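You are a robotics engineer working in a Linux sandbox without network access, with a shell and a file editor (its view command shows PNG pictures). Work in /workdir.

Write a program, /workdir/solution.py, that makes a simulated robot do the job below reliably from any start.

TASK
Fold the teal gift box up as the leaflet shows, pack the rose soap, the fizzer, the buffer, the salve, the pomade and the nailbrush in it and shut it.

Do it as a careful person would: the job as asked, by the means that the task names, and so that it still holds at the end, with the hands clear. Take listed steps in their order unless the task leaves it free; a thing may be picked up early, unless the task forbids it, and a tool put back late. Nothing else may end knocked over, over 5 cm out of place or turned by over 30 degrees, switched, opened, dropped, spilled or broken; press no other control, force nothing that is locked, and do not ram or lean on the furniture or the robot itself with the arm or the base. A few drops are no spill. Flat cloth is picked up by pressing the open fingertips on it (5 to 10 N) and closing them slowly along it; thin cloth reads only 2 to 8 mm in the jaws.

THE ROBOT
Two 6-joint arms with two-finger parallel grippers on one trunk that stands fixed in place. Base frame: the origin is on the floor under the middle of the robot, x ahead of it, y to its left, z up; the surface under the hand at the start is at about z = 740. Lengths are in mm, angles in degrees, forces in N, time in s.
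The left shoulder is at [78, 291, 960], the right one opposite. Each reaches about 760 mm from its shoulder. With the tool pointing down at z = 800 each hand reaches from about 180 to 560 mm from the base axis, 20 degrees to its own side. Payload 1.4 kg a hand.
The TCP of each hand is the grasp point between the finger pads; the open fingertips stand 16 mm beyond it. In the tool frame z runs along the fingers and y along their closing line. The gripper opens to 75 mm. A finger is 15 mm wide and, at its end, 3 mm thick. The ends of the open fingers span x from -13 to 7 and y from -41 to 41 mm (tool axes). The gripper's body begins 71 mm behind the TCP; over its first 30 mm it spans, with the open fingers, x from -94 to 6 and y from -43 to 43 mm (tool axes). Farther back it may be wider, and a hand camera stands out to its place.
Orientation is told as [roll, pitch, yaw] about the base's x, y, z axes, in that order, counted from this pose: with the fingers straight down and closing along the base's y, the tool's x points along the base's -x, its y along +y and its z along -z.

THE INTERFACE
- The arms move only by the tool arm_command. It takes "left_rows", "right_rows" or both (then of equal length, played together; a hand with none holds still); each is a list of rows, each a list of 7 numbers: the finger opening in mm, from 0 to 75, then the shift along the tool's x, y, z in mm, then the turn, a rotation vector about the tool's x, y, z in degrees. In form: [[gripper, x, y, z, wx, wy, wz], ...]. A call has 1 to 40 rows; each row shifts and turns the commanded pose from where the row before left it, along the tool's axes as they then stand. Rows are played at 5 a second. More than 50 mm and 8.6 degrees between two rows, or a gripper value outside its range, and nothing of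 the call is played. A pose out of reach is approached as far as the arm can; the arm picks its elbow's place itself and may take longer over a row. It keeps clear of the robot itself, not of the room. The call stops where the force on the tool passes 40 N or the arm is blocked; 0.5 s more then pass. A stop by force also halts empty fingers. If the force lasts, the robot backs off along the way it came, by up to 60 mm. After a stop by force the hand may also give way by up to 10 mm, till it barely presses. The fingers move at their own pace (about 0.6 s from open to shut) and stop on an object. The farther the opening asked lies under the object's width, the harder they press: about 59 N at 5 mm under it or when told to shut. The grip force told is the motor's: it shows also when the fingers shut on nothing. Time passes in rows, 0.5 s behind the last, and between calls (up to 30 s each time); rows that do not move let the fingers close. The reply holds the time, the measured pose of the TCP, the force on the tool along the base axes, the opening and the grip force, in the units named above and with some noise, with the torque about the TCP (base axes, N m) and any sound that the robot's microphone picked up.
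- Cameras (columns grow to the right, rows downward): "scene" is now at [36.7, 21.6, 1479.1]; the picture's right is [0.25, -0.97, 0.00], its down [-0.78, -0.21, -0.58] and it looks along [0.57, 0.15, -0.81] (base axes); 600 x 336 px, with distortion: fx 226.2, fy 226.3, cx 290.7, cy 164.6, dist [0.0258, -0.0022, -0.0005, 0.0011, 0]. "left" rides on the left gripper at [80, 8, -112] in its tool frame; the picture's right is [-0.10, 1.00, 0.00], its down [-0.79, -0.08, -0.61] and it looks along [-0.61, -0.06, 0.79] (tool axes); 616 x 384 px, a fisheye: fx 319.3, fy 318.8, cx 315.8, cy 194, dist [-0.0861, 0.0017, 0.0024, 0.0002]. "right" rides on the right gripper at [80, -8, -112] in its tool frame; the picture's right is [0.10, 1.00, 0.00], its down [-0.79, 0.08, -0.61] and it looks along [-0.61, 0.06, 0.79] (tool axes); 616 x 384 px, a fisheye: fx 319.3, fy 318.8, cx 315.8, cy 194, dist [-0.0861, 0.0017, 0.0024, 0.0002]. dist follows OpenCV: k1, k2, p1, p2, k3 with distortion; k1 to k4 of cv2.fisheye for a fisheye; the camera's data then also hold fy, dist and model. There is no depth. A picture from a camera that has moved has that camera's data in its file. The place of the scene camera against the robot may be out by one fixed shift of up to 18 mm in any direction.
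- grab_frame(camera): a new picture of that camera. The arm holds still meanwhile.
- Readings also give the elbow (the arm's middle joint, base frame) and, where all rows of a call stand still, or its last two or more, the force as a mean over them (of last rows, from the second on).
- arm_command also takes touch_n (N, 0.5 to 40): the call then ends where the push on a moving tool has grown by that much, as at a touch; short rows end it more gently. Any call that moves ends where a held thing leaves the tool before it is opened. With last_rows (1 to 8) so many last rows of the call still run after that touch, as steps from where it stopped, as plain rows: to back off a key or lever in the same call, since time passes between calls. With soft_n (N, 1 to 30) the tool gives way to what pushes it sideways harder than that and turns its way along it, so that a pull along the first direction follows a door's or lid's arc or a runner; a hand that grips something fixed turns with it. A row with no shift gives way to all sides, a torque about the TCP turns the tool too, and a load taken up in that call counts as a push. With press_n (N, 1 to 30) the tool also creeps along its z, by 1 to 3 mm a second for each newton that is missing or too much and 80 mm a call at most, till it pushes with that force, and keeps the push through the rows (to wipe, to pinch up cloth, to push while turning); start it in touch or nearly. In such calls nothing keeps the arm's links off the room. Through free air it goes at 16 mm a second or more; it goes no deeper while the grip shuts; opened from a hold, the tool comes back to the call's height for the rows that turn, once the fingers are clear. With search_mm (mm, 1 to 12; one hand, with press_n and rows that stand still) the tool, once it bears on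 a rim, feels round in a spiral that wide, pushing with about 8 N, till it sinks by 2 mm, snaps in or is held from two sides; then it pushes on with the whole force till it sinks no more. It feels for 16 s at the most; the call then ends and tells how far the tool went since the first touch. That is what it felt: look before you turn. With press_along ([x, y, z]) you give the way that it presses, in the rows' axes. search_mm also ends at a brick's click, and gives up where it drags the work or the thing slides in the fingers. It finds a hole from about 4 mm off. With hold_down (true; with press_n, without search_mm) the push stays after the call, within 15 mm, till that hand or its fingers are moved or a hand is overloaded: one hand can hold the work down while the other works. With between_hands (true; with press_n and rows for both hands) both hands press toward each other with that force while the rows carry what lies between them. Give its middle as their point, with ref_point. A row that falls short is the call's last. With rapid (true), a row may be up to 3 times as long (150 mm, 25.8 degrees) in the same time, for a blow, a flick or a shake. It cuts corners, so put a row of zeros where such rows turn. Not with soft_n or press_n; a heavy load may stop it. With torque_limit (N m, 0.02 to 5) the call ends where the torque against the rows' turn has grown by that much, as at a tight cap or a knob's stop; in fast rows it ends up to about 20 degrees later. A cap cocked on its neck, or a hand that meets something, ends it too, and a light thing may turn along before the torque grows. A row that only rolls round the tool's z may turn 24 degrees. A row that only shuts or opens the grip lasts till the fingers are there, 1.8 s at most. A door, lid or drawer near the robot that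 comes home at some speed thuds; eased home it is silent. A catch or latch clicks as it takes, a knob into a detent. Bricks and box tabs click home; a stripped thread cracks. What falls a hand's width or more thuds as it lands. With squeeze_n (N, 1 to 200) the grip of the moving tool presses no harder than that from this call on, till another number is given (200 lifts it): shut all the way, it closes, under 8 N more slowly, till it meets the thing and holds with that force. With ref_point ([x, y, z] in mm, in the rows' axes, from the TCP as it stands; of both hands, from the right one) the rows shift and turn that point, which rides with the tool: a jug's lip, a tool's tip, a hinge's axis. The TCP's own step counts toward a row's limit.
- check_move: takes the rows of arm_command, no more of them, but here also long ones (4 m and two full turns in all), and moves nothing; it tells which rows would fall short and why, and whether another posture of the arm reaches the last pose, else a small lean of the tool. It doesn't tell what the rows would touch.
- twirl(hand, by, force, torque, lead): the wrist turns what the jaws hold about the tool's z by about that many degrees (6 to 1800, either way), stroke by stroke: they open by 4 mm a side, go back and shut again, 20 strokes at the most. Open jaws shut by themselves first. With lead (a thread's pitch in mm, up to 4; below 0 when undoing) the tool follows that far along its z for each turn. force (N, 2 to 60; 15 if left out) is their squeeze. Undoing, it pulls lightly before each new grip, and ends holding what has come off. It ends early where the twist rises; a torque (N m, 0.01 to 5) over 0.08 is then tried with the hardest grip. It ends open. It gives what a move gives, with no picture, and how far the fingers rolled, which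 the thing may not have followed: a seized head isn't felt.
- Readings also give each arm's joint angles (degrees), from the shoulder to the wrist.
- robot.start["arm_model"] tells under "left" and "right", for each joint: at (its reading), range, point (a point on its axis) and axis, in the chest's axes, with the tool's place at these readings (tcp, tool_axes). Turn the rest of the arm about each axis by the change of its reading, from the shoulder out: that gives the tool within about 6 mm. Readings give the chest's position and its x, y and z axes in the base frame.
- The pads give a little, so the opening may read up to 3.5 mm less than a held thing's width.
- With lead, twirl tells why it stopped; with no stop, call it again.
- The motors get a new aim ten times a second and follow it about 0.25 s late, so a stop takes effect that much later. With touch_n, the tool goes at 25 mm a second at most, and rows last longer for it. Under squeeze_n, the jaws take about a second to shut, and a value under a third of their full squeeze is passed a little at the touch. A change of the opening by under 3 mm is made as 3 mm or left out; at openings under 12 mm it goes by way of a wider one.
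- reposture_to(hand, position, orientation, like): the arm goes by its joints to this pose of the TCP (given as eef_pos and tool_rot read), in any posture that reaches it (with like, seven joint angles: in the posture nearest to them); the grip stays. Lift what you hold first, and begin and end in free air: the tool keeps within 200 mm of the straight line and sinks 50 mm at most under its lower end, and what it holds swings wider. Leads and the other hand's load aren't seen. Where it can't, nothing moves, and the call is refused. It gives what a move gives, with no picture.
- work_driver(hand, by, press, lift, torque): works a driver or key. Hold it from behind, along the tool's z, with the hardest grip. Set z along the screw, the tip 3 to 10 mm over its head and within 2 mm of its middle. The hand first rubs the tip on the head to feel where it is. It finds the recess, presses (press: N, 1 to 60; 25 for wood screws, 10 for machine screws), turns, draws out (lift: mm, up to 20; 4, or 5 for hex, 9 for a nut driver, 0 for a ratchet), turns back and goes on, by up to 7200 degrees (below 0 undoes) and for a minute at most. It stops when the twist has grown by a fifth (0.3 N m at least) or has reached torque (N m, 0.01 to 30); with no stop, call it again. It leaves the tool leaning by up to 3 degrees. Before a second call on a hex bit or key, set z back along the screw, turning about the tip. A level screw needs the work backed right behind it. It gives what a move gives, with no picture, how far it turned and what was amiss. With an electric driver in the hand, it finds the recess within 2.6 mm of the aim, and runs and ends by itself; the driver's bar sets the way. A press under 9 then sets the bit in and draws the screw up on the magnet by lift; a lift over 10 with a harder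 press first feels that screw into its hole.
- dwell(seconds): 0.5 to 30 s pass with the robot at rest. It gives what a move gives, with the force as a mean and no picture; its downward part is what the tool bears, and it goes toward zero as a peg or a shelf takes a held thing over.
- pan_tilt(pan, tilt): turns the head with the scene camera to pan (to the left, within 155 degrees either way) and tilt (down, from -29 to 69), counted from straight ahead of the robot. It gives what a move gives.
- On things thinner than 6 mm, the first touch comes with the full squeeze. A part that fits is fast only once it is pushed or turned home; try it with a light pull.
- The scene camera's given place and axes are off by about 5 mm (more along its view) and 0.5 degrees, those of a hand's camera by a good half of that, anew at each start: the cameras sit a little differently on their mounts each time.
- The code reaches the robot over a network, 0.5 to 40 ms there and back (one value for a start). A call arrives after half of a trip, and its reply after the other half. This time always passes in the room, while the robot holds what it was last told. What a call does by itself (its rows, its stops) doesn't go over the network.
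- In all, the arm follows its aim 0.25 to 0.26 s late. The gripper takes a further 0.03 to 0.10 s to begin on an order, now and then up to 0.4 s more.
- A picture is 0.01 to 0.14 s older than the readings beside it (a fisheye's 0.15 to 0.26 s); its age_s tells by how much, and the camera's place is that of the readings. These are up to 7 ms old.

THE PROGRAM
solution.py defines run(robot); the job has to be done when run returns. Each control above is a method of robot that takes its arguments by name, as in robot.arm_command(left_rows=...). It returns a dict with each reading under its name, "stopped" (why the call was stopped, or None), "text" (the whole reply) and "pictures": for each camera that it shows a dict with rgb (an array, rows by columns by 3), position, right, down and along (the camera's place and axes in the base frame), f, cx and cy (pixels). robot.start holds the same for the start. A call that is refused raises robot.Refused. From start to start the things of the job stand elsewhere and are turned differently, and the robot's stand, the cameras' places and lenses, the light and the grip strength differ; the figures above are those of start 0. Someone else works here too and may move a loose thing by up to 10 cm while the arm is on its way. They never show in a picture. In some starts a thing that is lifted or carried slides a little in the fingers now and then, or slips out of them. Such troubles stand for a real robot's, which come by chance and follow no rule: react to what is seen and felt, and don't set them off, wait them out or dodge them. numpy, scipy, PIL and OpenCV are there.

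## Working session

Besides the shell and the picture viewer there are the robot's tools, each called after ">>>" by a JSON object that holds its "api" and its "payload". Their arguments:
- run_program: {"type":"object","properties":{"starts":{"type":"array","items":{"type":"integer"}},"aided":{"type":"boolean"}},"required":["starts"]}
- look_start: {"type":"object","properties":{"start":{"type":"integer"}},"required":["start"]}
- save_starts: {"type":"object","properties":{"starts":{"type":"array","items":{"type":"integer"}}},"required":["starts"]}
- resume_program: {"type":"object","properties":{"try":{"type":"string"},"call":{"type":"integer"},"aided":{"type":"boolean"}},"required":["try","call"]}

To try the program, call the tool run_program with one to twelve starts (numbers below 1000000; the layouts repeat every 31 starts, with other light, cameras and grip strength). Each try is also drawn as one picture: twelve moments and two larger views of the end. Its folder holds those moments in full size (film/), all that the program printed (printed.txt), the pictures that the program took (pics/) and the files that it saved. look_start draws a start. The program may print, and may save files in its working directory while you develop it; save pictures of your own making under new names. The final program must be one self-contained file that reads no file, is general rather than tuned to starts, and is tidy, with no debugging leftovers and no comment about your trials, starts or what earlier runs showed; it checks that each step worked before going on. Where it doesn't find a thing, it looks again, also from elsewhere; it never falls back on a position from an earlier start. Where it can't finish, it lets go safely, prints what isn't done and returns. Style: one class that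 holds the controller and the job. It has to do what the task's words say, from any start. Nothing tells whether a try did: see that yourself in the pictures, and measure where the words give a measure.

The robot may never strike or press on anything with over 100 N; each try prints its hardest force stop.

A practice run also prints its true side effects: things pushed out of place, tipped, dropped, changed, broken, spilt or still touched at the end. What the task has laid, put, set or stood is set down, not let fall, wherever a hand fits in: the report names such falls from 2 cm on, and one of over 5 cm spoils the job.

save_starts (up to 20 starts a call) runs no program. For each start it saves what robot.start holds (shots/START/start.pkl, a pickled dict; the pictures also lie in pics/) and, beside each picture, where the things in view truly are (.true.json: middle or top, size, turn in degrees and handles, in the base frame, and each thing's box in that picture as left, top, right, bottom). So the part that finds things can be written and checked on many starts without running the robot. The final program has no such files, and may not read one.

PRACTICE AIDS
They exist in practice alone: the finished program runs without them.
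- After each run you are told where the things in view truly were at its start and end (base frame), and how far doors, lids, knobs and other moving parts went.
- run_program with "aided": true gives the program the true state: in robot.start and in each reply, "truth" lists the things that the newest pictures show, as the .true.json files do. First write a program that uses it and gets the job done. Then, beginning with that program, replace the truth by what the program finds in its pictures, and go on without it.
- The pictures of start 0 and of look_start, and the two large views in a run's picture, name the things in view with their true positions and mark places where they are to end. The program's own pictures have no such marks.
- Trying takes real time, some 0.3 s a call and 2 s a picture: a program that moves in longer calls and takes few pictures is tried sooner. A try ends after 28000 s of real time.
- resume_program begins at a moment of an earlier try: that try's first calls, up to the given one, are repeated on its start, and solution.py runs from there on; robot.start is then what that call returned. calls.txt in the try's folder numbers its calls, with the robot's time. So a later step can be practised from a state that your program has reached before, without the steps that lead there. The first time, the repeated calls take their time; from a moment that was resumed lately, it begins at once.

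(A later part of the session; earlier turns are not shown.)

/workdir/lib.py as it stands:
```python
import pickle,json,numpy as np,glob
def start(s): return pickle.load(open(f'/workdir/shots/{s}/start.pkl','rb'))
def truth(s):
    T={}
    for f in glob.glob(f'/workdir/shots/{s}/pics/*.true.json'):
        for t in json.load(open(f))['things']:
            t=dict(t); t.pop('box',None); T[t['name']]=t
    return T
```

```bash
cd /workdir && ls runs runs/003_start31 runs/003_start31/*/; cut -c1-600 runs/003_start31/printed.txt; cat runs/003_start31/calls.txt | cut -c1-300
```

```text
runs:
003_start31

runs/003_start31:
calls.txt
film
film.png
pics
printed.txt
solution.py

runs/003_start31/film/:
00_0s.png
01_0s.png
02_5s.png
03_5s.png
04_5s.png
05_11s.png
06_11s.png
07_14s.png
08_14s.png
09_14s.png
10_14s.png
11_14s.png

runs/003_start31/pics/:
000_left.json
000_left.png
000_right.json
000_right.png
000_scene.json
000_scene.png
002_left.json
002_left.png
005_left.json
005_left.png
007_left.json
007_left.png
009_left.json
009_left.png
011_left.json
011_left.png
014_left.json
014_left.png
016_left.json
016_left.png
018_left.json
018_left.png
019_scene.json
019_scene.png
dict_keys(['stopped', 'text', 'time', 'left_eef_pos', 'left_tool_rot', 'left_force', 'left_moment', 'left_opening', 'left_finger_force', 'left_joint angles', 'left_elbow', 'right_eef_pos', 'right_tool_rot', 'right_force', 'right_moment', 'right_opening', 'right_finger_force', 'right_joint angles', 'right_elbow', 'chest position', 'chest axes', 'head pan, tilt', 'truth', 'pictures', 'arm_model'])
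[{'name': 'teal gift box', 'centre': [359.0, 27.0, 741.0], 'size': [193.0, 163.0, 3.0], 'yaw': -3.0, 'tilt': 0, 'foot_top_z': [740.0, 743.0]}, {'name': 'rose soap', 'centre': [613.0, -288.0, 750.0], 'size': [52.0, 34.0, 20.0], 'yaw': -164.0, 'tilt': 0, 'foot_top_z': [740.0, 760.0]}, {'name': 'teal gift box inside', 'top': [359.0, 28.0, 743.0], 'size': [166.0, 126.0], 'yaw': -3.0}, {'name': 'fizzer', 'centre': [375.0, -283.0, 750.0], 'size': [36.0, 36.0, 20.0], 'yaw': 110.0, 'tilt': 0, 'foot_top_z': [740.0, 760.0]}, {'name': 'buffer', 'centre': [538.0, 491.0, 750.0], 'size': [56.0, 24.0, 20.0],
left cmd [ 400.  100. 1000.] err [-0.8  1.9  0.8] rot [-0.2, -19.6, -10.0] F [-5.6, 3.4, -3.9] q [31.0, 18.9, 0.0, 77.4, 65.2, 96.8, 19.9] None
time: 3.3
left_eef_pos: [399.2, 101.9, 1000.8]
left_tool_rot: [-0.2, -19.6, -10.0]
left_force: [-5.6, 3.4, -3.9]
left_moment: [-0.04, 0.03, -0.06]
left_opening: 74.9
left_finger_force: 0.0
left_joint angles: [31.0, 18.9, 0.0, 77.4, 65.2, 96.8, 19.9]
left_elbow: [151.2, 246.1, 1210.2]
right_eef_pos: [280.3, -437.9, 988.3]
right_tool_rot: [-0.7, -0.1, -0.3]
right_force: [-0.8, -0.5, -0.2]
right_moment: [-0.03, -0.01, -0.01]
right_opening: 74.9
right_finger_force: 0.0
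right_joint angles: [-27.3, 5.3, 0.0, 97.1, 77.1, 90.6, -27.0]
right_elbow: [99.9, -319.8, 1222.8]
left joints allow a turn about the tool's z of: [140.0, -100.0]
chest position: [-0.1, -0.2, 959.8]
chest axes: [[1.0, 0.0, 0.0], [0.0, 1.0, 0.0], [0.0, 0.0, 1.0]]
head pan, tilt: [-0.1, 60.9]
dict_keys(['stopped', 'text', 'time', 'left_eef_pos', 'left_tool_rot', 'left_force', 'left_moment', 'left_opening', 'left_finger_force', 'left_joint angles', 'left_elbow', 'right_eef_pos', 'right_tool_rot', 'right_force', 'right_moment', 'right_opening', 'right_finger_force', 'right_joint angles', 'right_elbow', "left joints allow a turn about the tool's z of", 'chest position', 'chest axes', 'head pan, tilt', 'truth', 'pictures'])
dict_keys([])
[{'name': 'teal gift box', 'centre': [359.0, 27.0, 741.0], 'size': [193.0, 163.0, 3.0], 'yaw': -3.0, 'tilt': 0, 'foot_top_z': [740.0, 743.0]}, {'name': 'rose soap', 'centre': [613.0, -288.0, 750.0], 'size': [52.0, 34.0, 20.0], 'yaw': -164.0, 'tilt': 0, 'foot_top_z': [740.0, 760.0]}, {'name': 'teal gift box inside', 'top': [359.0, 28.0, 743.0], 'size': [166.0, 126.0], 'yaw': -3.0}, {'name': 'fizzer', 'centre': [375.0, -283.0, 750.0], 'size': [36.0, 36.0, 20.0], 'yaw': 110.0, 'tilt': 0, 'foot_top_z': [740.0, 760.0]}, {'name': 'buffer', 'centre': [538.0, 491.0, 750.0], 'size': [56.0, 24.0, 20.0],
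dict_keys(['stopped', 'text', 'taken', 'truth', 'pictures'])
taken
left cmd [ 560.   70. 1000.] err [-23.4   2.4  10.4] rot [-0.9, -29.9, -1.5] F [-1.0, -0.3, 1.4] q [27.4, 54.9, 0.0, 17.9, 79.6, 101.7, 22.8] None
left cmd [ 560.  -70. 1000.] err [-23.8 140.1   0.1] rot [-0.4, -28.7, -2.0] F [-4.1, 2.4, -0.8] q [27.6, 56.5, 0.0, 17.0, 80.1, 101.6, 22.8] None
left cmd [540. -70. 930.] err [-25.9 145.  -10.6] rot [0.6, -27.1, -1.9] F [7.6, -2.6, 0.7] q [28.4, 40.6, 0.0, 64.4, 50.7, 102.2, 24.0] None
left cmd [540.  70. 930.] err [-22.1 142.   -3.7] rot [0.4, -27.9, -1.4] F [5.1, -2.5, 1.2] q [11.9, 28.0, 0.0, 83.4, 41.2, 95.3, 9.3] None
left cmd [400. 230. 880.] err [-17.5 142.5   3.3] rot [-0.2, 20.4, -1.4] F [-1.7, -1.8, -0.1] q [-9.5, 45.0, 0.0, 71.0, 84.1, 93.6, -10.2] None
left cmd [400.  90. 880.] err [-24.1 148.4  -0.6] rot [0.3, 21.6, -1.4] F [-3.0, 0.7, -1.5] q [8.8, 44.7, 0.0, 73.2, 83.7, 87.5, 6.9] None
left cmd [400. -50. 880.] err [-25.4 176.5   1.2] rot [0.0, 20.6, -1.6] F [-6.4, 1.4, -0.3] q [23.0, 50.9, 0.0, 60.9, 87.5, 82.6, 20.2] None
1 3.3 s arm_command
2 3.4 s grab_frame
3 5.1 s arm_command
4 5.1 s grab_frame
5 5.9 s arm_command
6 6.0 s grab_frame
7 7.1 s arm_command
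8 7.1 s grab_frame
9 8.6 s arm_command
10 8.7 s grab_frame
11 10.8 s arm_command
12 10.8 s grab_frame
13 12.3 s arm_command
14 12.4 s grab_frame
15 13.9 s arm_command
16 13.9 s grab_frame
17 13.9 s grab_frame
```

View /workdir/runs/003_start31/film.png

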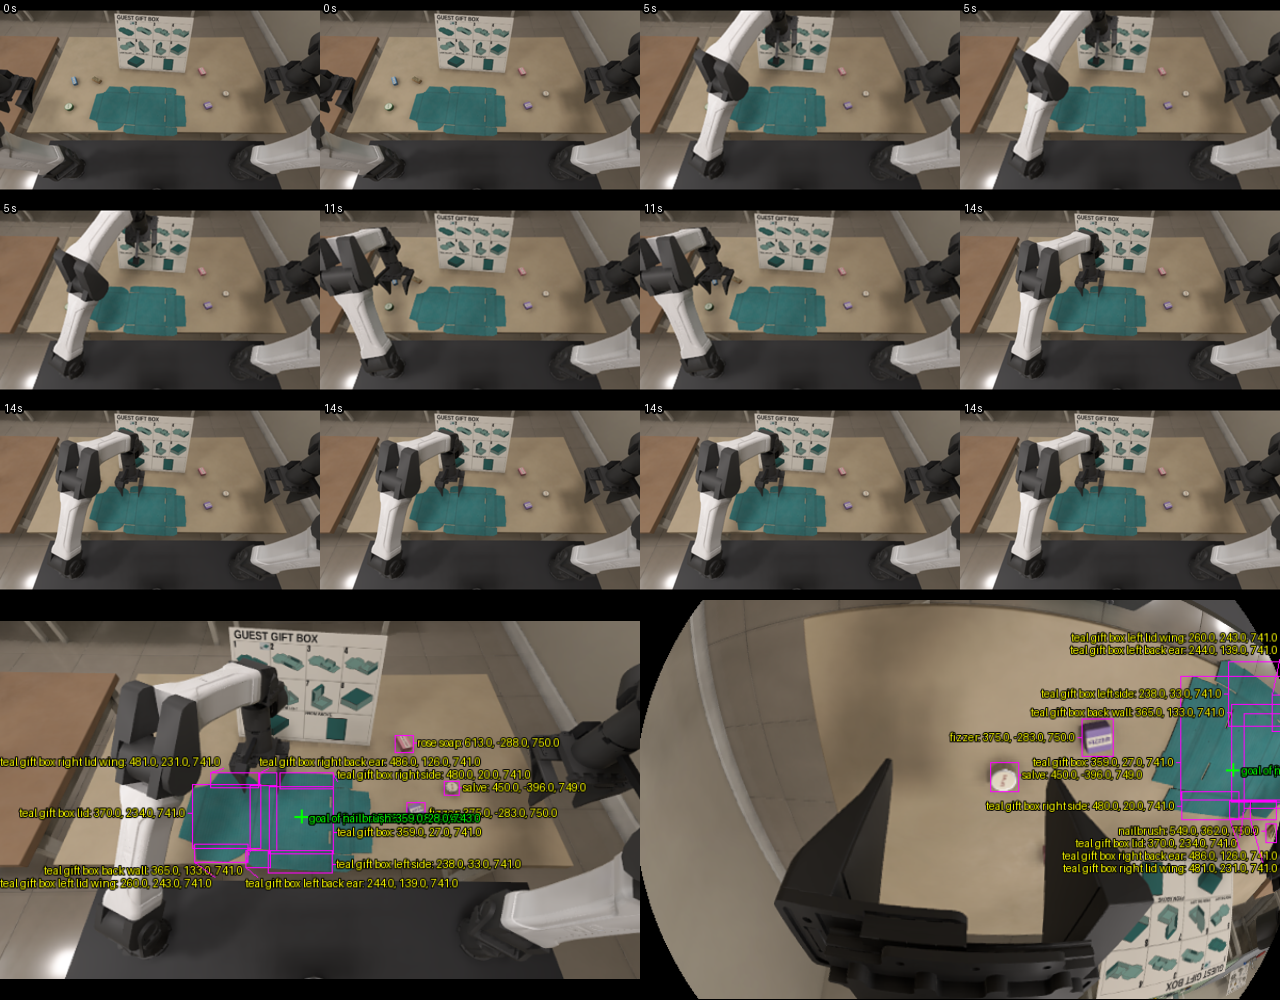

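```bash
cd /workdir && cat > mont.py <<'E'
import sys,cv2,numpy as np
# usage: mont.py out cols scale rot files...
out,cols,sc,rot=sys.argv[1],int(sys.argv[2]),float(sys.argv[3]),int(sys.argv[4])
ims=[]
for f in sys.argv[5:]:
    i=cv2.imread(f)
    if rot and 'scene' not in f and 'film' not in f: i=i[::-1,::-1].copy()
    i=cv2.resize(i,None,fx=sc,fy=sc,interpolation=cv2.INTER_CUBIC if sc>1 else cv2.INTER_AREA)
    cv2.putText(i,f.split('/')[-1][:-4],(3,14),0,.5,(0,255,255),1); ims.append(i)
H=max(i.shape[0] for i in ims);W=max(i.shape[1] for i in ims)
rows=(len(ims)+cols-1)//cols
o=np.zeros((rows*H,cols*W,3),np.uint8)
for k,i in enumerate(ims): o[k//cols*H:k//cols*H+i.shape[0],k%cols*W:k%cols*W+i.shape[1]]=i
cv2.imwrite(out,o)
E
P=runs/003_start31/pics; python3 mont.py v/a.png 2 1.3 1 $P/{002,005,009,014,016,018}_left.png
```

```text
(no output)
```

View /workdir/v/a.png

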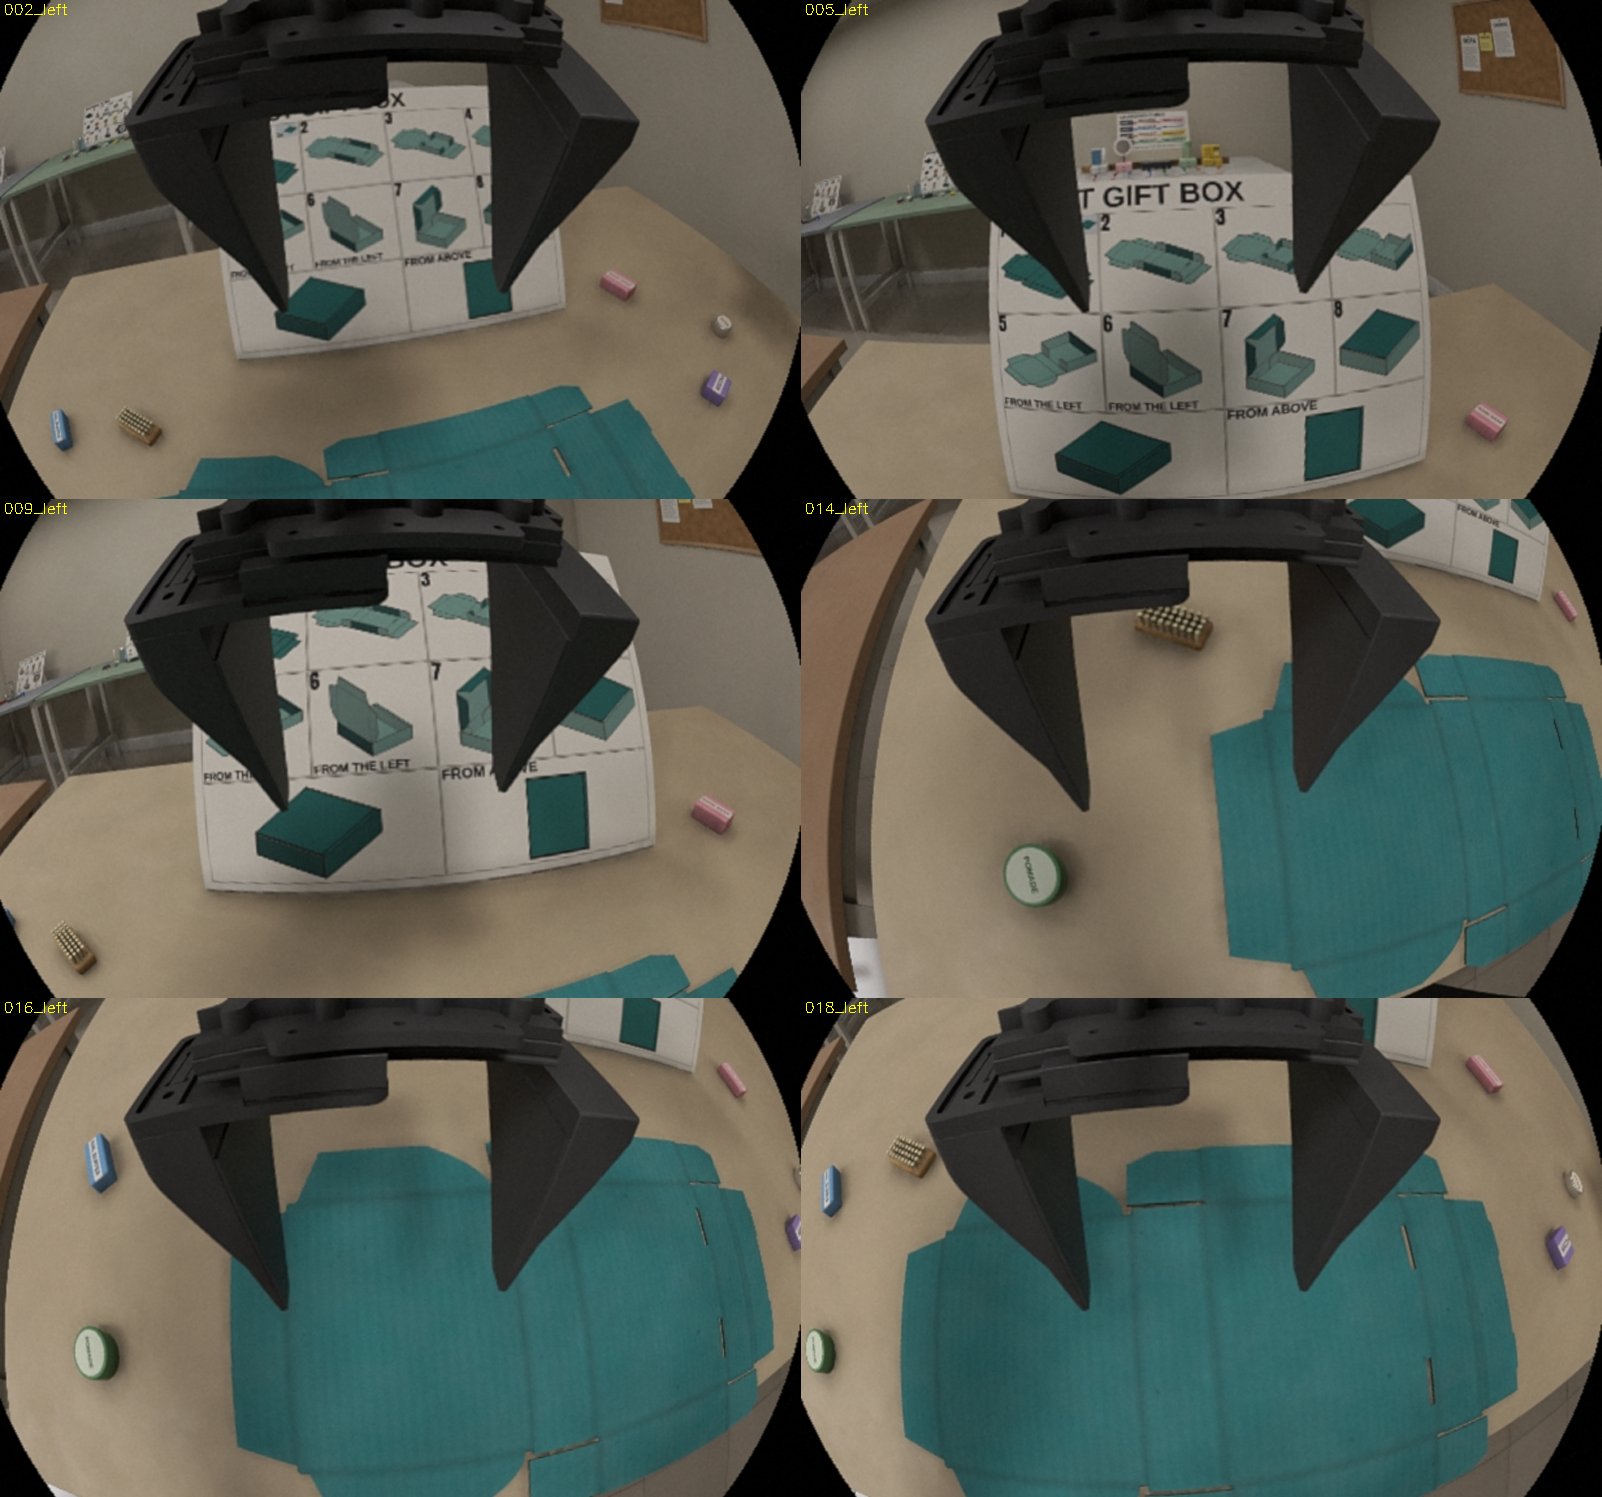

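```bash
cd /workdir && cat > dev/kin.py <<'E'
import numpy as np, cv2, pickle
from scipy.spatial.transform import Rotation as Rot
np.set_printoptions(precision=1,suppress=True,linewidth=200)
R0=np.diag([-1.,1.,-1.])
HANDS=('left','right')
SIDE={'left':1.,'right':-1.}
def rpy(r,p,y): return Rot.from_euler('xyz',[r,p,y],degrees=True).as_matrix()@R0
def to_rpy(R): return Rot.from_matrix(R@R0).as_euler('xyz',degrees=True)
def rot(axis,deg):
    a=np.asarray(axis,float); return cv2.Rodrigues(a/np.linalg.norm(a)*np.radians(deg))[0]
def unit(v): v=np.asarray(v,float); return v/np.linalg.norm(v)
EX,EY,EZ=np.eye(3)
LO=np.array([-148,-88,2,-88,2,-118.]);HI=np.array([148,118,175,88,178,118.])
def ik(h,p,R):
    """joint angles (degrees, as read) for a TCP pose; None when out of reach"""
    s=SIDE[h]; z=R[:,2]; x=R[:,0]
    W=p-166.2*z-44.0*x-np.array([60,300*s,960.])
    az=np.arctan2(W[1],W[0]); u=np.array([np.cos(az),np.sin(az),0]); n=np.array([-u[1],u[0],0])
    pit=np.arctan2(z@u,z[2])%(2*np.pi)
    d=u*np.sin(pit)+EZ*np.cos(pit)
    J=W-73.9*d; r=J@u-20; zz=J[2]; D=np.hypot(r,zz)
    c=(D*D-264**2-252.2**2)/(2*264*252.2)
    if abs(c)>1: return None
    e=np.arccos(c); q2=np.arctan2(r,zz)-np.arctan2(252.2*np.sin(e),264+252.2*c)
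    q3=e+np.radians(13.76); q4=pit-q2-q3
    q5=np.pi/2+s*np.arcsin(np.clip(z@n,-1,1))
    x0=np.cross(n,d); y0=np.cross(z,x0)
    q6=-s*np.arctan2(x@y0,x@x0)
    return np.degrees([-s*az,q2,q3,q4,q5,q6])
def fk(h,q,frames=False):
    s=SIDE[h]; q=np.radians(q); az=-s*q[0]
    u=np.array([np.cos(az),np.sin(az),0]); n=np.array([-u[1],u[0],0])
    dr=lambda a:u*np.sin(a)+EZ*np.cos(a)
    B=np.array([60,300*s,960.]); S=B+20*u; E=S+264*dr(q[1]); J=E+252.2*dr(q[1]+q[2]-np.radians(13.76))
    d=dr(q[1]+q[2]+q[3]); W=J+73.9*d
    b=s*(q[4]-np.pi/2); z=d*np.cos(b)+n*np.sin(b)
    x0=np.cross(n,d); y0=np.cross(z,x0); x=x0*np.cos(q[5])-s*y0*np.sin(q[5])
    R=np.column_stack([x,np.cross(z,x),z]); p=W+166.2*z+44*x
    if frames: return p,R,np.array([B,S,E,J,W,W]),np.array([-s*EZ,n,n,n,-s*x0,-s*z])
    return p,R
def margin(h,p,R):
    q=ik(h,np.asarray(p,float),R)
    if q is None: return -99
    lo=LO.copy(); lo[2]=22
    return min((q-lo).min(),(HI-q).min())
E
python3 -c "
import sys; sys.path.insert(0,'dev')
from kin import *; from lib import *
for s in range(4):
    d=start(s)
    for h in HANDS:
        q=np.delete(d[h+'_joint angles'],2); p=np.array(d[h+'_eef_pos']);R=rpy(*d[h+'_tool_rot'])
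        print(q,ik(h,p,R)-q,fk(h,q)[0]-p,to_rpy(fk(h,q)[1])-d[h+'_tool_rot'])
print(ik('left',np.array([399.2, 101.9, 1000.8]),rpy(-0.2, -19.6, -10.0)),[31.0, 18.9, 0.0, 77.4, 65.2, 96.8, 19.9])
for h in HANDS: print(fk(h,np.delete(start(0)[h+'_joint angles'],2),True)[3].round(2).tolist())
"; python3 mont.py v/a.png 1 2.6 1 runs/003_start31/pics/007_left.png
```

```text
[26.5  8.2 91.  80.7 89.7 26.6] [ 0.1 -0.   0.  -0.   0.  -0. ] [0.1 0.2 0.1] [-0.   0.   0.1]
[-27.3   5.2  99.8  74.6  90.6 -27. ] [ 0. -0.  0. -0. -0.  0.] [-0.  -0.1  0. ] [-0.  0. -0.]
[-29.4   5.5  91.1  82.9  90.1 -29.2] [-0.   0.   0.1 -0.1  0.1 -0. ] [-0.1 -0.3  0.4] [-0.1  0.  -0. ]
[29.2 12.  91.8 75.9 89.6 28.9] [ 0.   0.   0.  -0.1  0.   0. ] [-0.1 -0.1  0.2] [-0.  0.  0.]
[-25.3   6.6 104.3  69.1  90.8 -25. ] [ 0.   0.1 -0.  -0.1 -0.   0. ] [-0.4  0.1  0.3] [0. 0. 0.]
[25.8  7.2 89.  83.7 89.5 25.8] [ 0.  -0.1  0.  -0.1 -0.   0. ] [-0.2 -0.4 -0.2] [-0.1  0.1  0. ]
[24.6  5.2 90.  84.6 89.5 24.5] [ 0.   0.  -0.1  0.  -0.   0. ] [-0.1  0.4 -0.2] [ 0.1  0.  -0. ]
[41.5 11.4 87.2 80.9 89.6 41.3] [-0.  -0.   0.1 -0.  -0.1 -0. ] [0.4 0.2 0.4] [ 0.  -0.1  0. ]
[31.  18.9 77.4 65.2 96.7 19.8] [31.0, 18.9, 0.0, 77.4, 65.2, 96.8, 19.9]
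[[-0.0, -0.0, -1.0], [0.45, 0.89, 0.0], [0.45, 0.89, 0.0], [0.45, 0.89, 0.0], [0.89, -0.45, 0.0], [0.0, 0.01, 1.0]]
[[0.0, 0.0, 1.0], [0.46, 0.89, 0.0], [0.46, 0.89, 0.0], [0.46, 0.89, 0.0], [-0.89, 0.46, -0.01], [0.0, -0.01, -1.0]]
```

View /workdir/v/a.png

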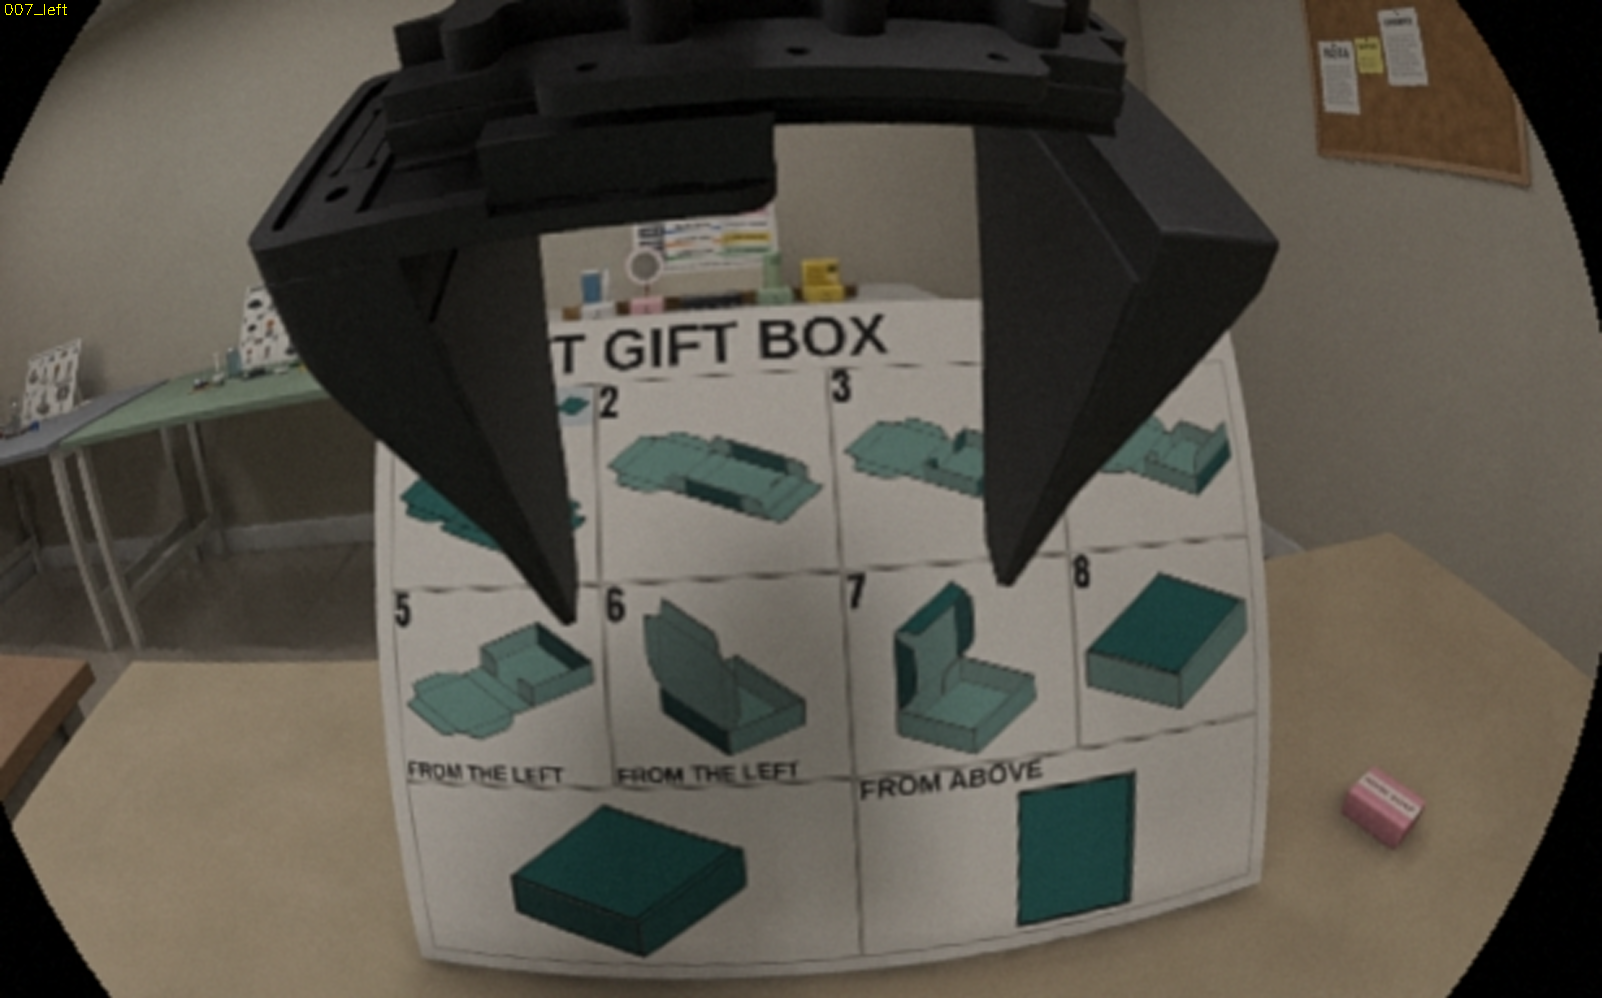

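```bash
cd /workdir && cat > dev/base0.py <<'E'
class B:
    def __init__(s,robot):
        s.r=robot; s.last=robot.start; s.log=[]
        s.P={h:np.array(robot.start[h+'_eef_pos']) for h in HANDS}
        s.R={h:rpy(*robot.start[h+'_tool_rot']) for h in HANDS}
        s.G={h:min(75,max(0,robot.start[h+'_opening'])) for h in HANDS}
    def move(s,h,p=None,R=None,g=None,step=30,ang=7,quiet=False,**kw):
        p=s.P[h] if p is None else np.array(p,float); R=s.R[h] if R is None else R; g=s.G[h] if g is None else g
        if margin(h,p,R)<1: print('UNREACHABLE',h,p,to_rpy(R),ik(h,p,R)); return None
        rv=Rot.from_matrix(s.R[h].T@R).as_rotvec(degrees=True)
        n=max(1,int(np.ceil(max(np.linalg.norm(p-s.P[h])/step,np.linalg.norm(rv)/ang))))
        rows=[];Rc=s.R[h].copy();d=(p-s.P[h])/n
        for i in range(n):
            rows.append([float(g),*map(float,Rc.T@d),*map(float,rv/n)]); Rc=Rc@Rot.from_rotvec(rv/n,degrees=True).as_matrix()
        for i in range(0,n,40):
            s.last=s.r.arm_command(**{h+'_rows':rows[i:i+40]},**kw)
        s.P[h]=p;s.R[h]=R;s.G[h]=g
        L=s.last
        if not quiet: print(h,'cmd',p,'err',np.array(L[h+'_eef_pos'])-p,'rot',L[h+'_tool_rot'],'F',L[h+'_force'],'dq',np.delete(L[h+'_joint angles'],2)-ik(h,p,R),L['stopped'] or '')
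        return L
    def snap(s,c):
        pic=s.r.grab_frame(camera=c)['pictures'][c]
        s.log.append((c,pic,{k:v for k,v in s.last.items() if k not in('pictures','text')}))
        return pic
    def save(s): pickle.dump(s.log,open('log.pkl','wb'))
E
cat dev/kin.py dev/base0.py - > solution.py <<'E'
def run(robot):
    b=B(robot)
    rng=np.random.default_rng(0)
    for h in HANDS:
        s=SIDE[h]; n=0
        b.move(h,[300,200*s,900],rpy(0,0,0))
        while n<22:
            R=rpy(rng.uniform(-30,30),rng.uniform(-25,35),-s*35+rng.uniform(-80,80))
            tgt=np.array([rng.uniform(280,450),rng.uniform(-120,280) if h=='left' else rng.uniform(-130,130),741])
            cam=tgt-R@np.array([-.4,0,.92])*rng.uniform(190,290)
            p=cam-R@np.array([80,8*s,-112])
            if p[2]<800 or p[0]>500 or p[1]*s<-120: continue
            rv=Rot.from_matrix(b.R[h].T@R).as_rotvec()
            if min(margin(h,b.P[h]+(p-b.P[h])*t,b.R[h]@Rot.from_rotvec(rv*t).as_matrix()) for t in np.linspace(0.1,1,10))<5: continue
            b.move(h,p,R); b.last=robot.dwell(seconds=0.5); b.snap(h); n+=1
        b.move(h,[300,250*s,900],rpy(0,0,-30*s))
        b.move(h,[280,450*s,950],rpy(0,0,0))
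    b.snap('scene')
    b.move('left',[400,100,860],rpy(0,0,0),g=0)
    for yaw in (0,-45,-90,-135):
        b.move('left',[400,100,860],rpy(0,0,yaw),g=0)
        b.move('right',[400,-10,900],rpy(0,-40,90)); b.last=robot.dwell(seconds=0.5); b.snap('right')
    b.snap('left')
    b.move('left',[400,100,860],rpy(0,0,80),g=0); b.last=robot.dwell(seconds=0.5); b.snap('right')
    b.move('right',g=0); b.last=robot.dwell(seconds=0.5); b.snap('right')
    b.snap('scene')
    b.save()
E
```

```text
(no output)
```

>>> {"api": "run_program", "payload": {"starts": [31], "aided": true}}

```text
start 31: the program ran to its end; ended at 203 s after 164 calls; force stops 0; side effects: none; picture: runs/004_start31/film.png
truly, at the start (base frame, mm): teal gift box middle [359.0, 27.0, 741.0], turned -3.0 degrees; rose soap middle [613.0, -288.0, 750.0], turned -164.0 degrees; teal gift box inside top [359.0, 28.0, 743.0], turned -3.0 degrees; fizzer middle [375.0, -283.0, 750.0], turned 110.0 degrees; buffer middle [538.0, 491.0, 750.0], turned -153.0 degrees; salve middle [450.0, -396.0, 749.0], turned -7.0 degrees; pomade middle [365.0, 473.0, 749.0], turned -169.0 degrees; nailbrush middle [549.0, 362.0, 750.0], turned -120.0 degrees; teal gift box lid flap middle [375.0, 330.0, 741.0], turned to 0.0 degrees (shut 90.0, open 0.0); teal gift box left lid wing middle [260.0, 243.0, 741.0], turned to 0.0 degrees (shut 90.0, open 0.0); teal gift box lid middle [370.0, 234.0, 741.0], turned to 0.0 degrees (shut 90.0, open 0.0); teal gift box inner wall middle [351.0, -135.0, 741.0], turned to -0.0 degrees (shut 90.0, open 0.0); teal gift box wall top middle [352.0, -107.0, 741.0], turned to -0.0 degrees (shut 90.0, open 0.0); teal gift box left back ear middle [244.0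, 139.0, 741.0], turned to 0.0 degrees (shut 90.0, open 0.0); teal gift box right lid wing middle [481.0, 231.0, 741.0], turned to 0.0 degrees (shut 90.0, open 0.0); teal gift box front wall middle [354.0, -79.0, 741.0], turned to -0.0 degrees (shut 90.0, open 0.0)
truly, at the end (base frame, mm): teal gift box middle [359.0, 27.0, 741.0], turned -3.0 degrees; rose soap middle [613.0, -288.0, 750.0], turned -164.0 degrees; teal gift box inside top [359.0, 28.0, 743.0], turned -3.0 degrees; fizzer middle [375.0, -283.0, 750.0], turned 110.0 degrees; buffer middle [538.0, 491.0, 750.0], turned -153.0 degrees; salve middle [450.0, -396.0, 749.0], turned -7.0 degrees; pomade middle [365.0, 473.0, 749.0], turned -169.0 degrees; nailbrush middle [549.0, 362.0, 750.0], turned -120.0 degrees; teal gift box back wall middle [365.0, 133.0, 741.0], turned to -0.0 degrees (shut 90.0, open 0.0); teal gift box right back ear middle [486.0, 126.0, 741.0], turned to 0.0 degrees (shut 90.0, open 0.0); teal gift box right side middle [480.0, 20.0, 741.0], turned to 0.0 degrees (shut 90.0, open 0.0); teal gift box front wall middle [354.0, -79.0, 741.0], turned to -0.0 degrees (shut 90.0, open 0.0); teal gift box lid middle [370.0, 234.0, 741.0], turned to 0.0 degrees (shut 90.0, open 0.0); teal gift box wall top middle [352.0, -107.0, 741.0], turned to -0.0 degrees (shut 90.0, open 0.0); teal gift box right lid wing middle [481.0, 231.0, 741.0], turned to 0.0 degrees (shut 90.0, open 0.0); teal gift box right front ear middle [475.0, -87.0, 741.0], turned to -0.0 degrees (shut 90.0, open 0.0)
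truly, parts that move: teal gift box lid flap turns from 90 (shut) to 0 (open) degrees: 0 at the start, 0 to 0 on the way, 0 at the end; teal gift box left lid wing turns from 90 (shut) to 0 (open) degrees: 0 at the start, 0 to 0 on the way, 0 at the end; teal gift box lid turns from 90 (shut) to 0 (open) degrees: 0 at the start, 0 to 0 on the way, 0 at the end; teal gift box inner wall turns from 90 (shut) to 0 (open) degrees: -0 at the start, -0 to -0 on the way, -0 at the end; teal gift box wall top turns from 90 (shut) to 0 (open) degrees: -0 at the start, -0 to -0 on the way, -0 at the end; teal gift box left back ear turns from 90 (shut) to 0 (open) degrees: 0 at the start, 0 to 0 on the way, 0 at the end; teal gift box right lid wing turns from 90 (shut) to 0 (open) degrees: 0 at the start, 0 to 0 on the way, 0 at the end; teal gift box front wall turns from 90 (shut) to 0 (open) degrees: -0 at the start, -0 to -0 on the way, -0 at the end
4.0, -8.1, -0.9] dq [-0.5 -1.2  0.9 -0.3 -0.9 -0.5] 
right cmd [357.8 110.4 848.9] err [ 2.8 -2.3  4.9] rot [-20.2, 9.9, 107.7] F [-4.2, -11.1, 0.0] dq [-0.4 -1.   1.  -0.5  0.3  0.1] 
right cmd [297.1 -17.7 847.6] err [ 0.4  0.3 -2.1] rot [1.7, -10.9, 80.0] F [-2.0, 0.2, 0.9] dq [ 0.1  0.6 -0.4  0.3  0.2 -0.6] 
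right cmd [400.1 -44.8 859.4] err [-0.2 -0.6  2.9] rot [10.6, 19.9, -26.6] F [-8.8, -2.6, 0.5] dq [ 0.1 -0.6  0.1  0.1  0.4 -0.6] 
right cmd [422.   81.3 804.9] err [ 4.9 -2.6  9.9] rot [26.7, -1.7, -18.5] F [-1.8, -1.0, 2.1] dq [-0.7 -0.7 -1.1  1.5 -0.6 -0.7] 
right cmd [355.3 -61.  806.9] err [ 0.8 -0.7 -3.7] rot [-17.3, 13.4, 80.4] F [3.6, 4.0, -0.8] dq [-0.4  1.1 -1.3  1.  -0.7  0.6] 
right cmd [303.3 -29.6 814.2] err [ 0.6 -0.5  2.3] rot [-25.2, 20.9, 86.6] F [-0.6, -3.4, 0.7] dq [-0.4 -0.7  0.3 -0.1 -0.8 -0.5] 
right cmd [ 300. -250.  900.] err [ 2.1  2.7 -1.4] rot [-0.5, 0.0, 29.8] F [2.8, 1.0, -1.7] dq [ 0.7  0.5 -0.4 -0.3  0.5  0.9] 
right cmd [ 280. -450.  950.] err [-0.4  1.9 -0.7] rot [-0.3, 0.1, -0.4] F [-3.3, 2.2, -2.2] dq [ 0.4 -0.3  0.5 -0.2  0.3  0.9] 
left cmd [400. 100. 860.] err [-1.1  2.6  3.2] rot [-0.6, 0.0, 0.2] F [-7.1, 4.4, -1.4] dq [-0.4 -1.   0.8 -0.2 -0.6 -0.2] 
left cmd [400. 100. 860.] err [-0.8  2.3  3.3] rot [-0.7, -0.1, 0.2] F [-6.2, 3.8, -1.2] dq [-0.4 -1.   0.8 -0.2 -0.6 -0.2] 
right cmd [400. -10. 900.] err [-2.5 -7.5  1.2] rot [1.2, -39.6, 88.2] F [-5.2, -3.2, -0.6] dq [-0.7 -0.9  0.7  1.   0.   0.4] 
left cmd [400. 100. 860.] err [0.2 1.6 2.5] rot [-0.2, -0.4, -43.8] F [0.2, 0.1, 0.7] dq [-0.4 -0.7  0.4 -0.2 -0.3  0.8] 
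right cmd [400. -10. 900.] err [-2.9 -6.7  1.4] rot [1.2, -39.6, 88.3] F [-3.9, -2.9, 0.2] dq [-0.6 -0.9  0.7  0.9  0.   0.4] 
left cmd [400. 100. 860.] err [-0.4  1.9  2.7] rot [-0.3, -0.2, -46.2] F [-3.8, 2.9, 0.1] dq [-4.   3.6 -6.8  3.  -0.3 39.9] 
right cmd [400. -10. 900.] err [-2.9 -6.7  1.4] rot [1.2, -39.6, 88.3] F [-3.1, -3.1, 0.5] dq [-0.6 -0.9  0.7  0.9  0.   0.4] 
left cmd [400. 100. 860.] err [-0.3  1.8  2.7] rot [-0.2, -0.2, -46.2] F [-3.6, 1.6, -1.0] dq [ -5.1  10.6 -17.9   7.2  -0.3  83.8] 
right cmd [400. -10. 900.] err [-2.9 -6.7  1.4] rot [1.2, -39.6, 88.3] F [-4.3, -2.2, -1.0] dq [-0.6 -0.9  0.7  0.9  0.   0.4] 
left cmd [400. 100. 860.] err [-0.3  1.8  2.7] rot [-0.2, -0.2, -46.2] F [-2.9, 2.4, 0.0] dq [   7.4   11.5  -19.3    7.7   -0.3 -118.7] 
right cmd [400. -10. 900.] err [-0.2 -4.3  2.3] rot [0.2, -40.1, 89.1] F [-3.2, -2.2, -1.5] dq [-0.4 -0.9  0.7 -0.   0.   0.4]
```

```bash
cd /workdir; ls runs/004_start31 ; P=runs/004_start31/pics; python3 mont.py v/a.png 2 1.2 1 $(ls $P/*.png | tail -8 | sed -n '1p;2p;3p;5p;7p;8p')
```

```text
calls.txt
film
film.png
log.pkl
pics
printed.txt
solution.py
```

View /workdir/v/a.png

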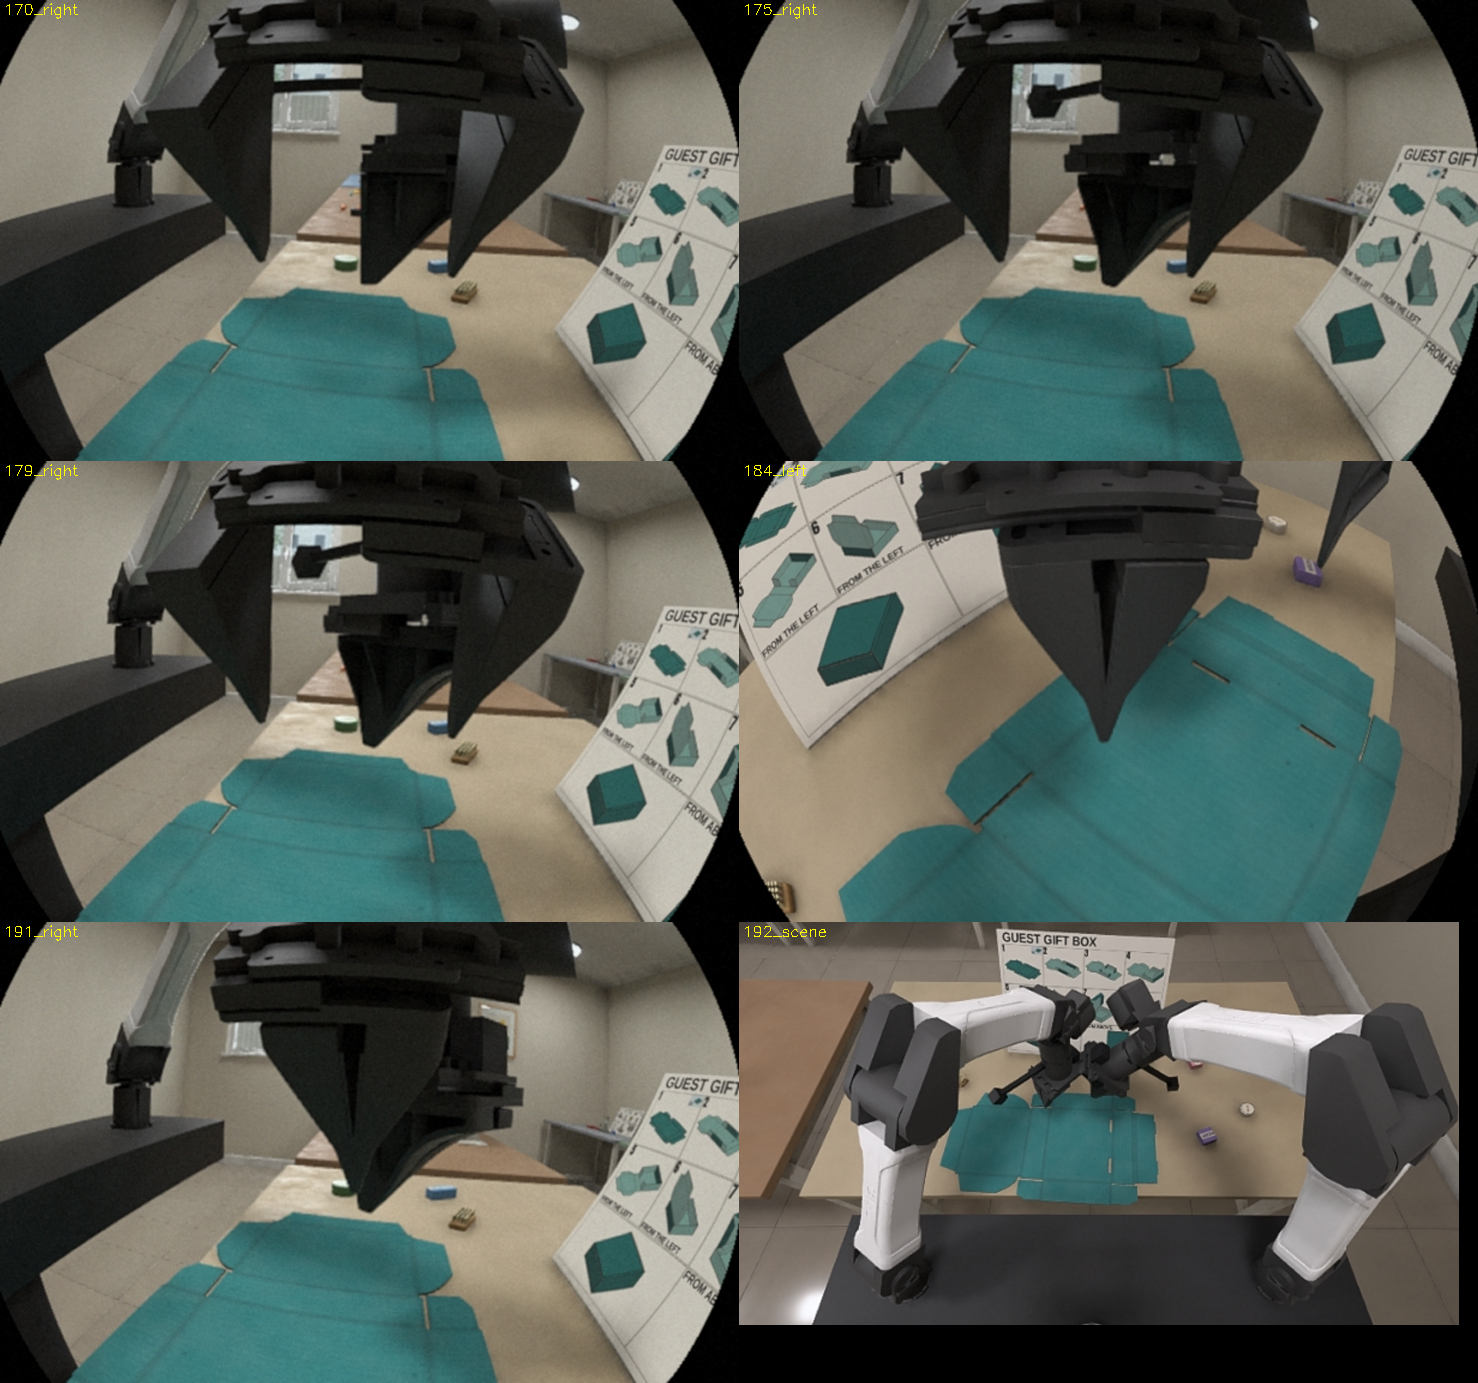

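```bash
cd /workdir && cat > dev/cam.py <<'E'
class Cam:
    def __init__(s,pic):
        s.rgb=pic['rgb']; s.p=np.array(pic['position'],float)
        M=np.column_stack([pic['right'],pic['down'],pic['along']]); u,_,v=np.linalg.svd(M); s.R=u@v
        s.f=np.array([pic['f'],pic.get('fy',pic['f'])]); s.c=np.array([pic['cx'],pic['cy']]); s.k=np.array(pic.get('dist',[0]*5),float); s.fish=pic.get('model')=='fisheye'
    def pix(s,X):
        X=np.asarray(X,float); k=s.k
        if s.fish:
            r=np.hypot(X[...,0],X[...,1])+1e-9; t=np.minimum(np.arctan2(r,X[...,2]),1.5); t2=t*t
            d=X[...,:2]*(t*(1+t2*(k[0]+t2*(k[1]+t2*(k[2]+t2*k[3]))))/r)[...,None]
        else:
            z=np.maximum(X[...,2],1); x=X[...,0]/z; y=X[...,1]/z; r2=np.minimum(x*x+y*y,4); g=1+r2*(k[0]+r2*(k[1]+r2*k[4]))
            d=np.stack([x*g+2*k[2]*x*y+k[3]*(r2+2*x*x),y*g+k[2]*(r2+2*y*y)+2*k[3]*x*y],-1)
        return d*s.f+s.c
    def proj(s,X): return s.pix((np.asarray(X,float)-s.p)@s.R)
    def rayc(s,uv):
        uv=np.asarray(uv,float).reshape(-1,1,2); K=np.array([[s.f[0],0,s.c[0]],[0,s.f[1],s.c[1]],[0,0,1]])
        n=(cv2.fisheye.undistortPoints(uv,K,s.k[:4]) if s.fish else cv2.undistortPointsIter(uv,K,s.k,None,None,(3,30,1e-6))).reshape(-1,2)
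        return np.column_stack([n,np.ones(len(n))])
    def onplane(s,uv,z):
        d=s.rayc(uv)@s.R.T; return s.p+d*((z-s.p[2])/d[:,2])[:,None]
    def sample(s,X,img=None):
        uv=s.proj(X).astype(np.float32); return cv2.remap(s.rgb if img is None else img,uv[...,0],uv[...,1],cv2.INTER_LINEAR)
E
cat >> lib.py <<'E'
exec(open('/workdir/dev/kin.py').read()); exec(open('/workdir/dev/cam.py').read())
def boxpose(T):
    b=T['teal gift box']; c=np.array(b['centre'][:2]); 
    M={'lid flap':(0,303.7),'lid':(0,207.1),'left lid wing':(-110.8,210.5),'right lid wing':(110.8,210.5),'inner wall':(0,-161.6),'front wall':(0,-106.2),'back wall':(0,106.2),'wall top':(0,-134),'left side':(-121.1,0),'right side':(121.1,0),'left back ear':(-120.9,105.8),'right back ear':(120.9,105.8),'left front ear':(-120.9,-107.4),'right front ear':(120.9,-107.4)}
    A=[(0,0)];Bq=[c]
    for k,v in M.items():
        if 'teal gift box '+k in T: A.append(v);Bq.append(T['teal gift box '+k]['centre'][:2])
    A=np.array(A,float)@[1,1j];Bq=np.array(Bq,float)@[1,1j]
    z=((Bq-Bq.mean())*np.conj(A-A.mean())).sum()+1e3*np.exp(1j*np.radians(b['yaw'])); z/=abs(z); o=Bq.mean()-z*A.mean()
    return np.array([o.real,o.imag,740]),np.degrees(np.angle(z))
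E
cat > t1.py <<'E'
from lib import *
S=3
Y,X=np.meshgrid(np.arange(-200,335,1/S),np.arange(-160,160,1/S))
G=np.stack([X,Y,X*0+2.5],-1)
acc=[]
for s in (6,11,14,25,31,24,28,4,5,7,10):
    c=Cam(start(s)['pictures']['scene']); o,y=boxpose(truth(s))
    im=c.sample(G@rot(EZ,y).T+o).astype(np.float32)
    t=np.clip(((im[...,1]+im[...,2])/2-im[...,0])/(im.sum(2)+10)*4+.3,0,1)
    if acc:
        W=np.eye(3,dtype=np.float32)
        sm=lambda a:cv2.GaussianBlur(a,(0,0),6)
        _,W=cv2.findTransformECC(sm(t0),sm(t),W,cv2.MOTION_HOMOGRAPHY,(3,60,1e-5),None,5)
        im=cv2.warpPerspective(im,W,t.shape[::-1],flags=cv2.INTER_LINEAR+cv2.WARP_INVERSE_MAP); Ws.append(W)
    else: t0=t; Ws=[np.eye(3)]
    acc.append(im*100/im[400:500,500:700].mean())
W=np.mean(Ws,0)
im=cv2.warpPerspective(np.median(acc,0),W,t.shape[::-1]).clip(0,255).astype(np.uint8)[...,::-1].copy()
for y in range(-200,335,20): cv2.line(im,((y+200)*S,0),((y+200)*S,12),(0,0,255)); cv2.putText(im,str(y),((y+200)*S,24),0,.4,(0,0,255))
for x in range(-160,160,20): cv2.line(im,(0,(x+160)*S),(12,(x+160)*S),(0,0,255)); cv2.putText(im,str(x),(12,(x+160)*S),0,.4,(0,0,255))
for y in (-137.3,-130.7,-81.6,81.6,130.6,283.7): cv2.line(im,(int((y+200)*S),470),(int((y+200)*S),490),(0,0,255))
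for x in (-96.5,96.5): cv2.line(im,(590,int((x+160)*S)),(610,int((x+160)*S)),(0,0,255))
cv2.imwrite('v/a.png',im)
E
python3 t1.py
```

```text
(no output)
```

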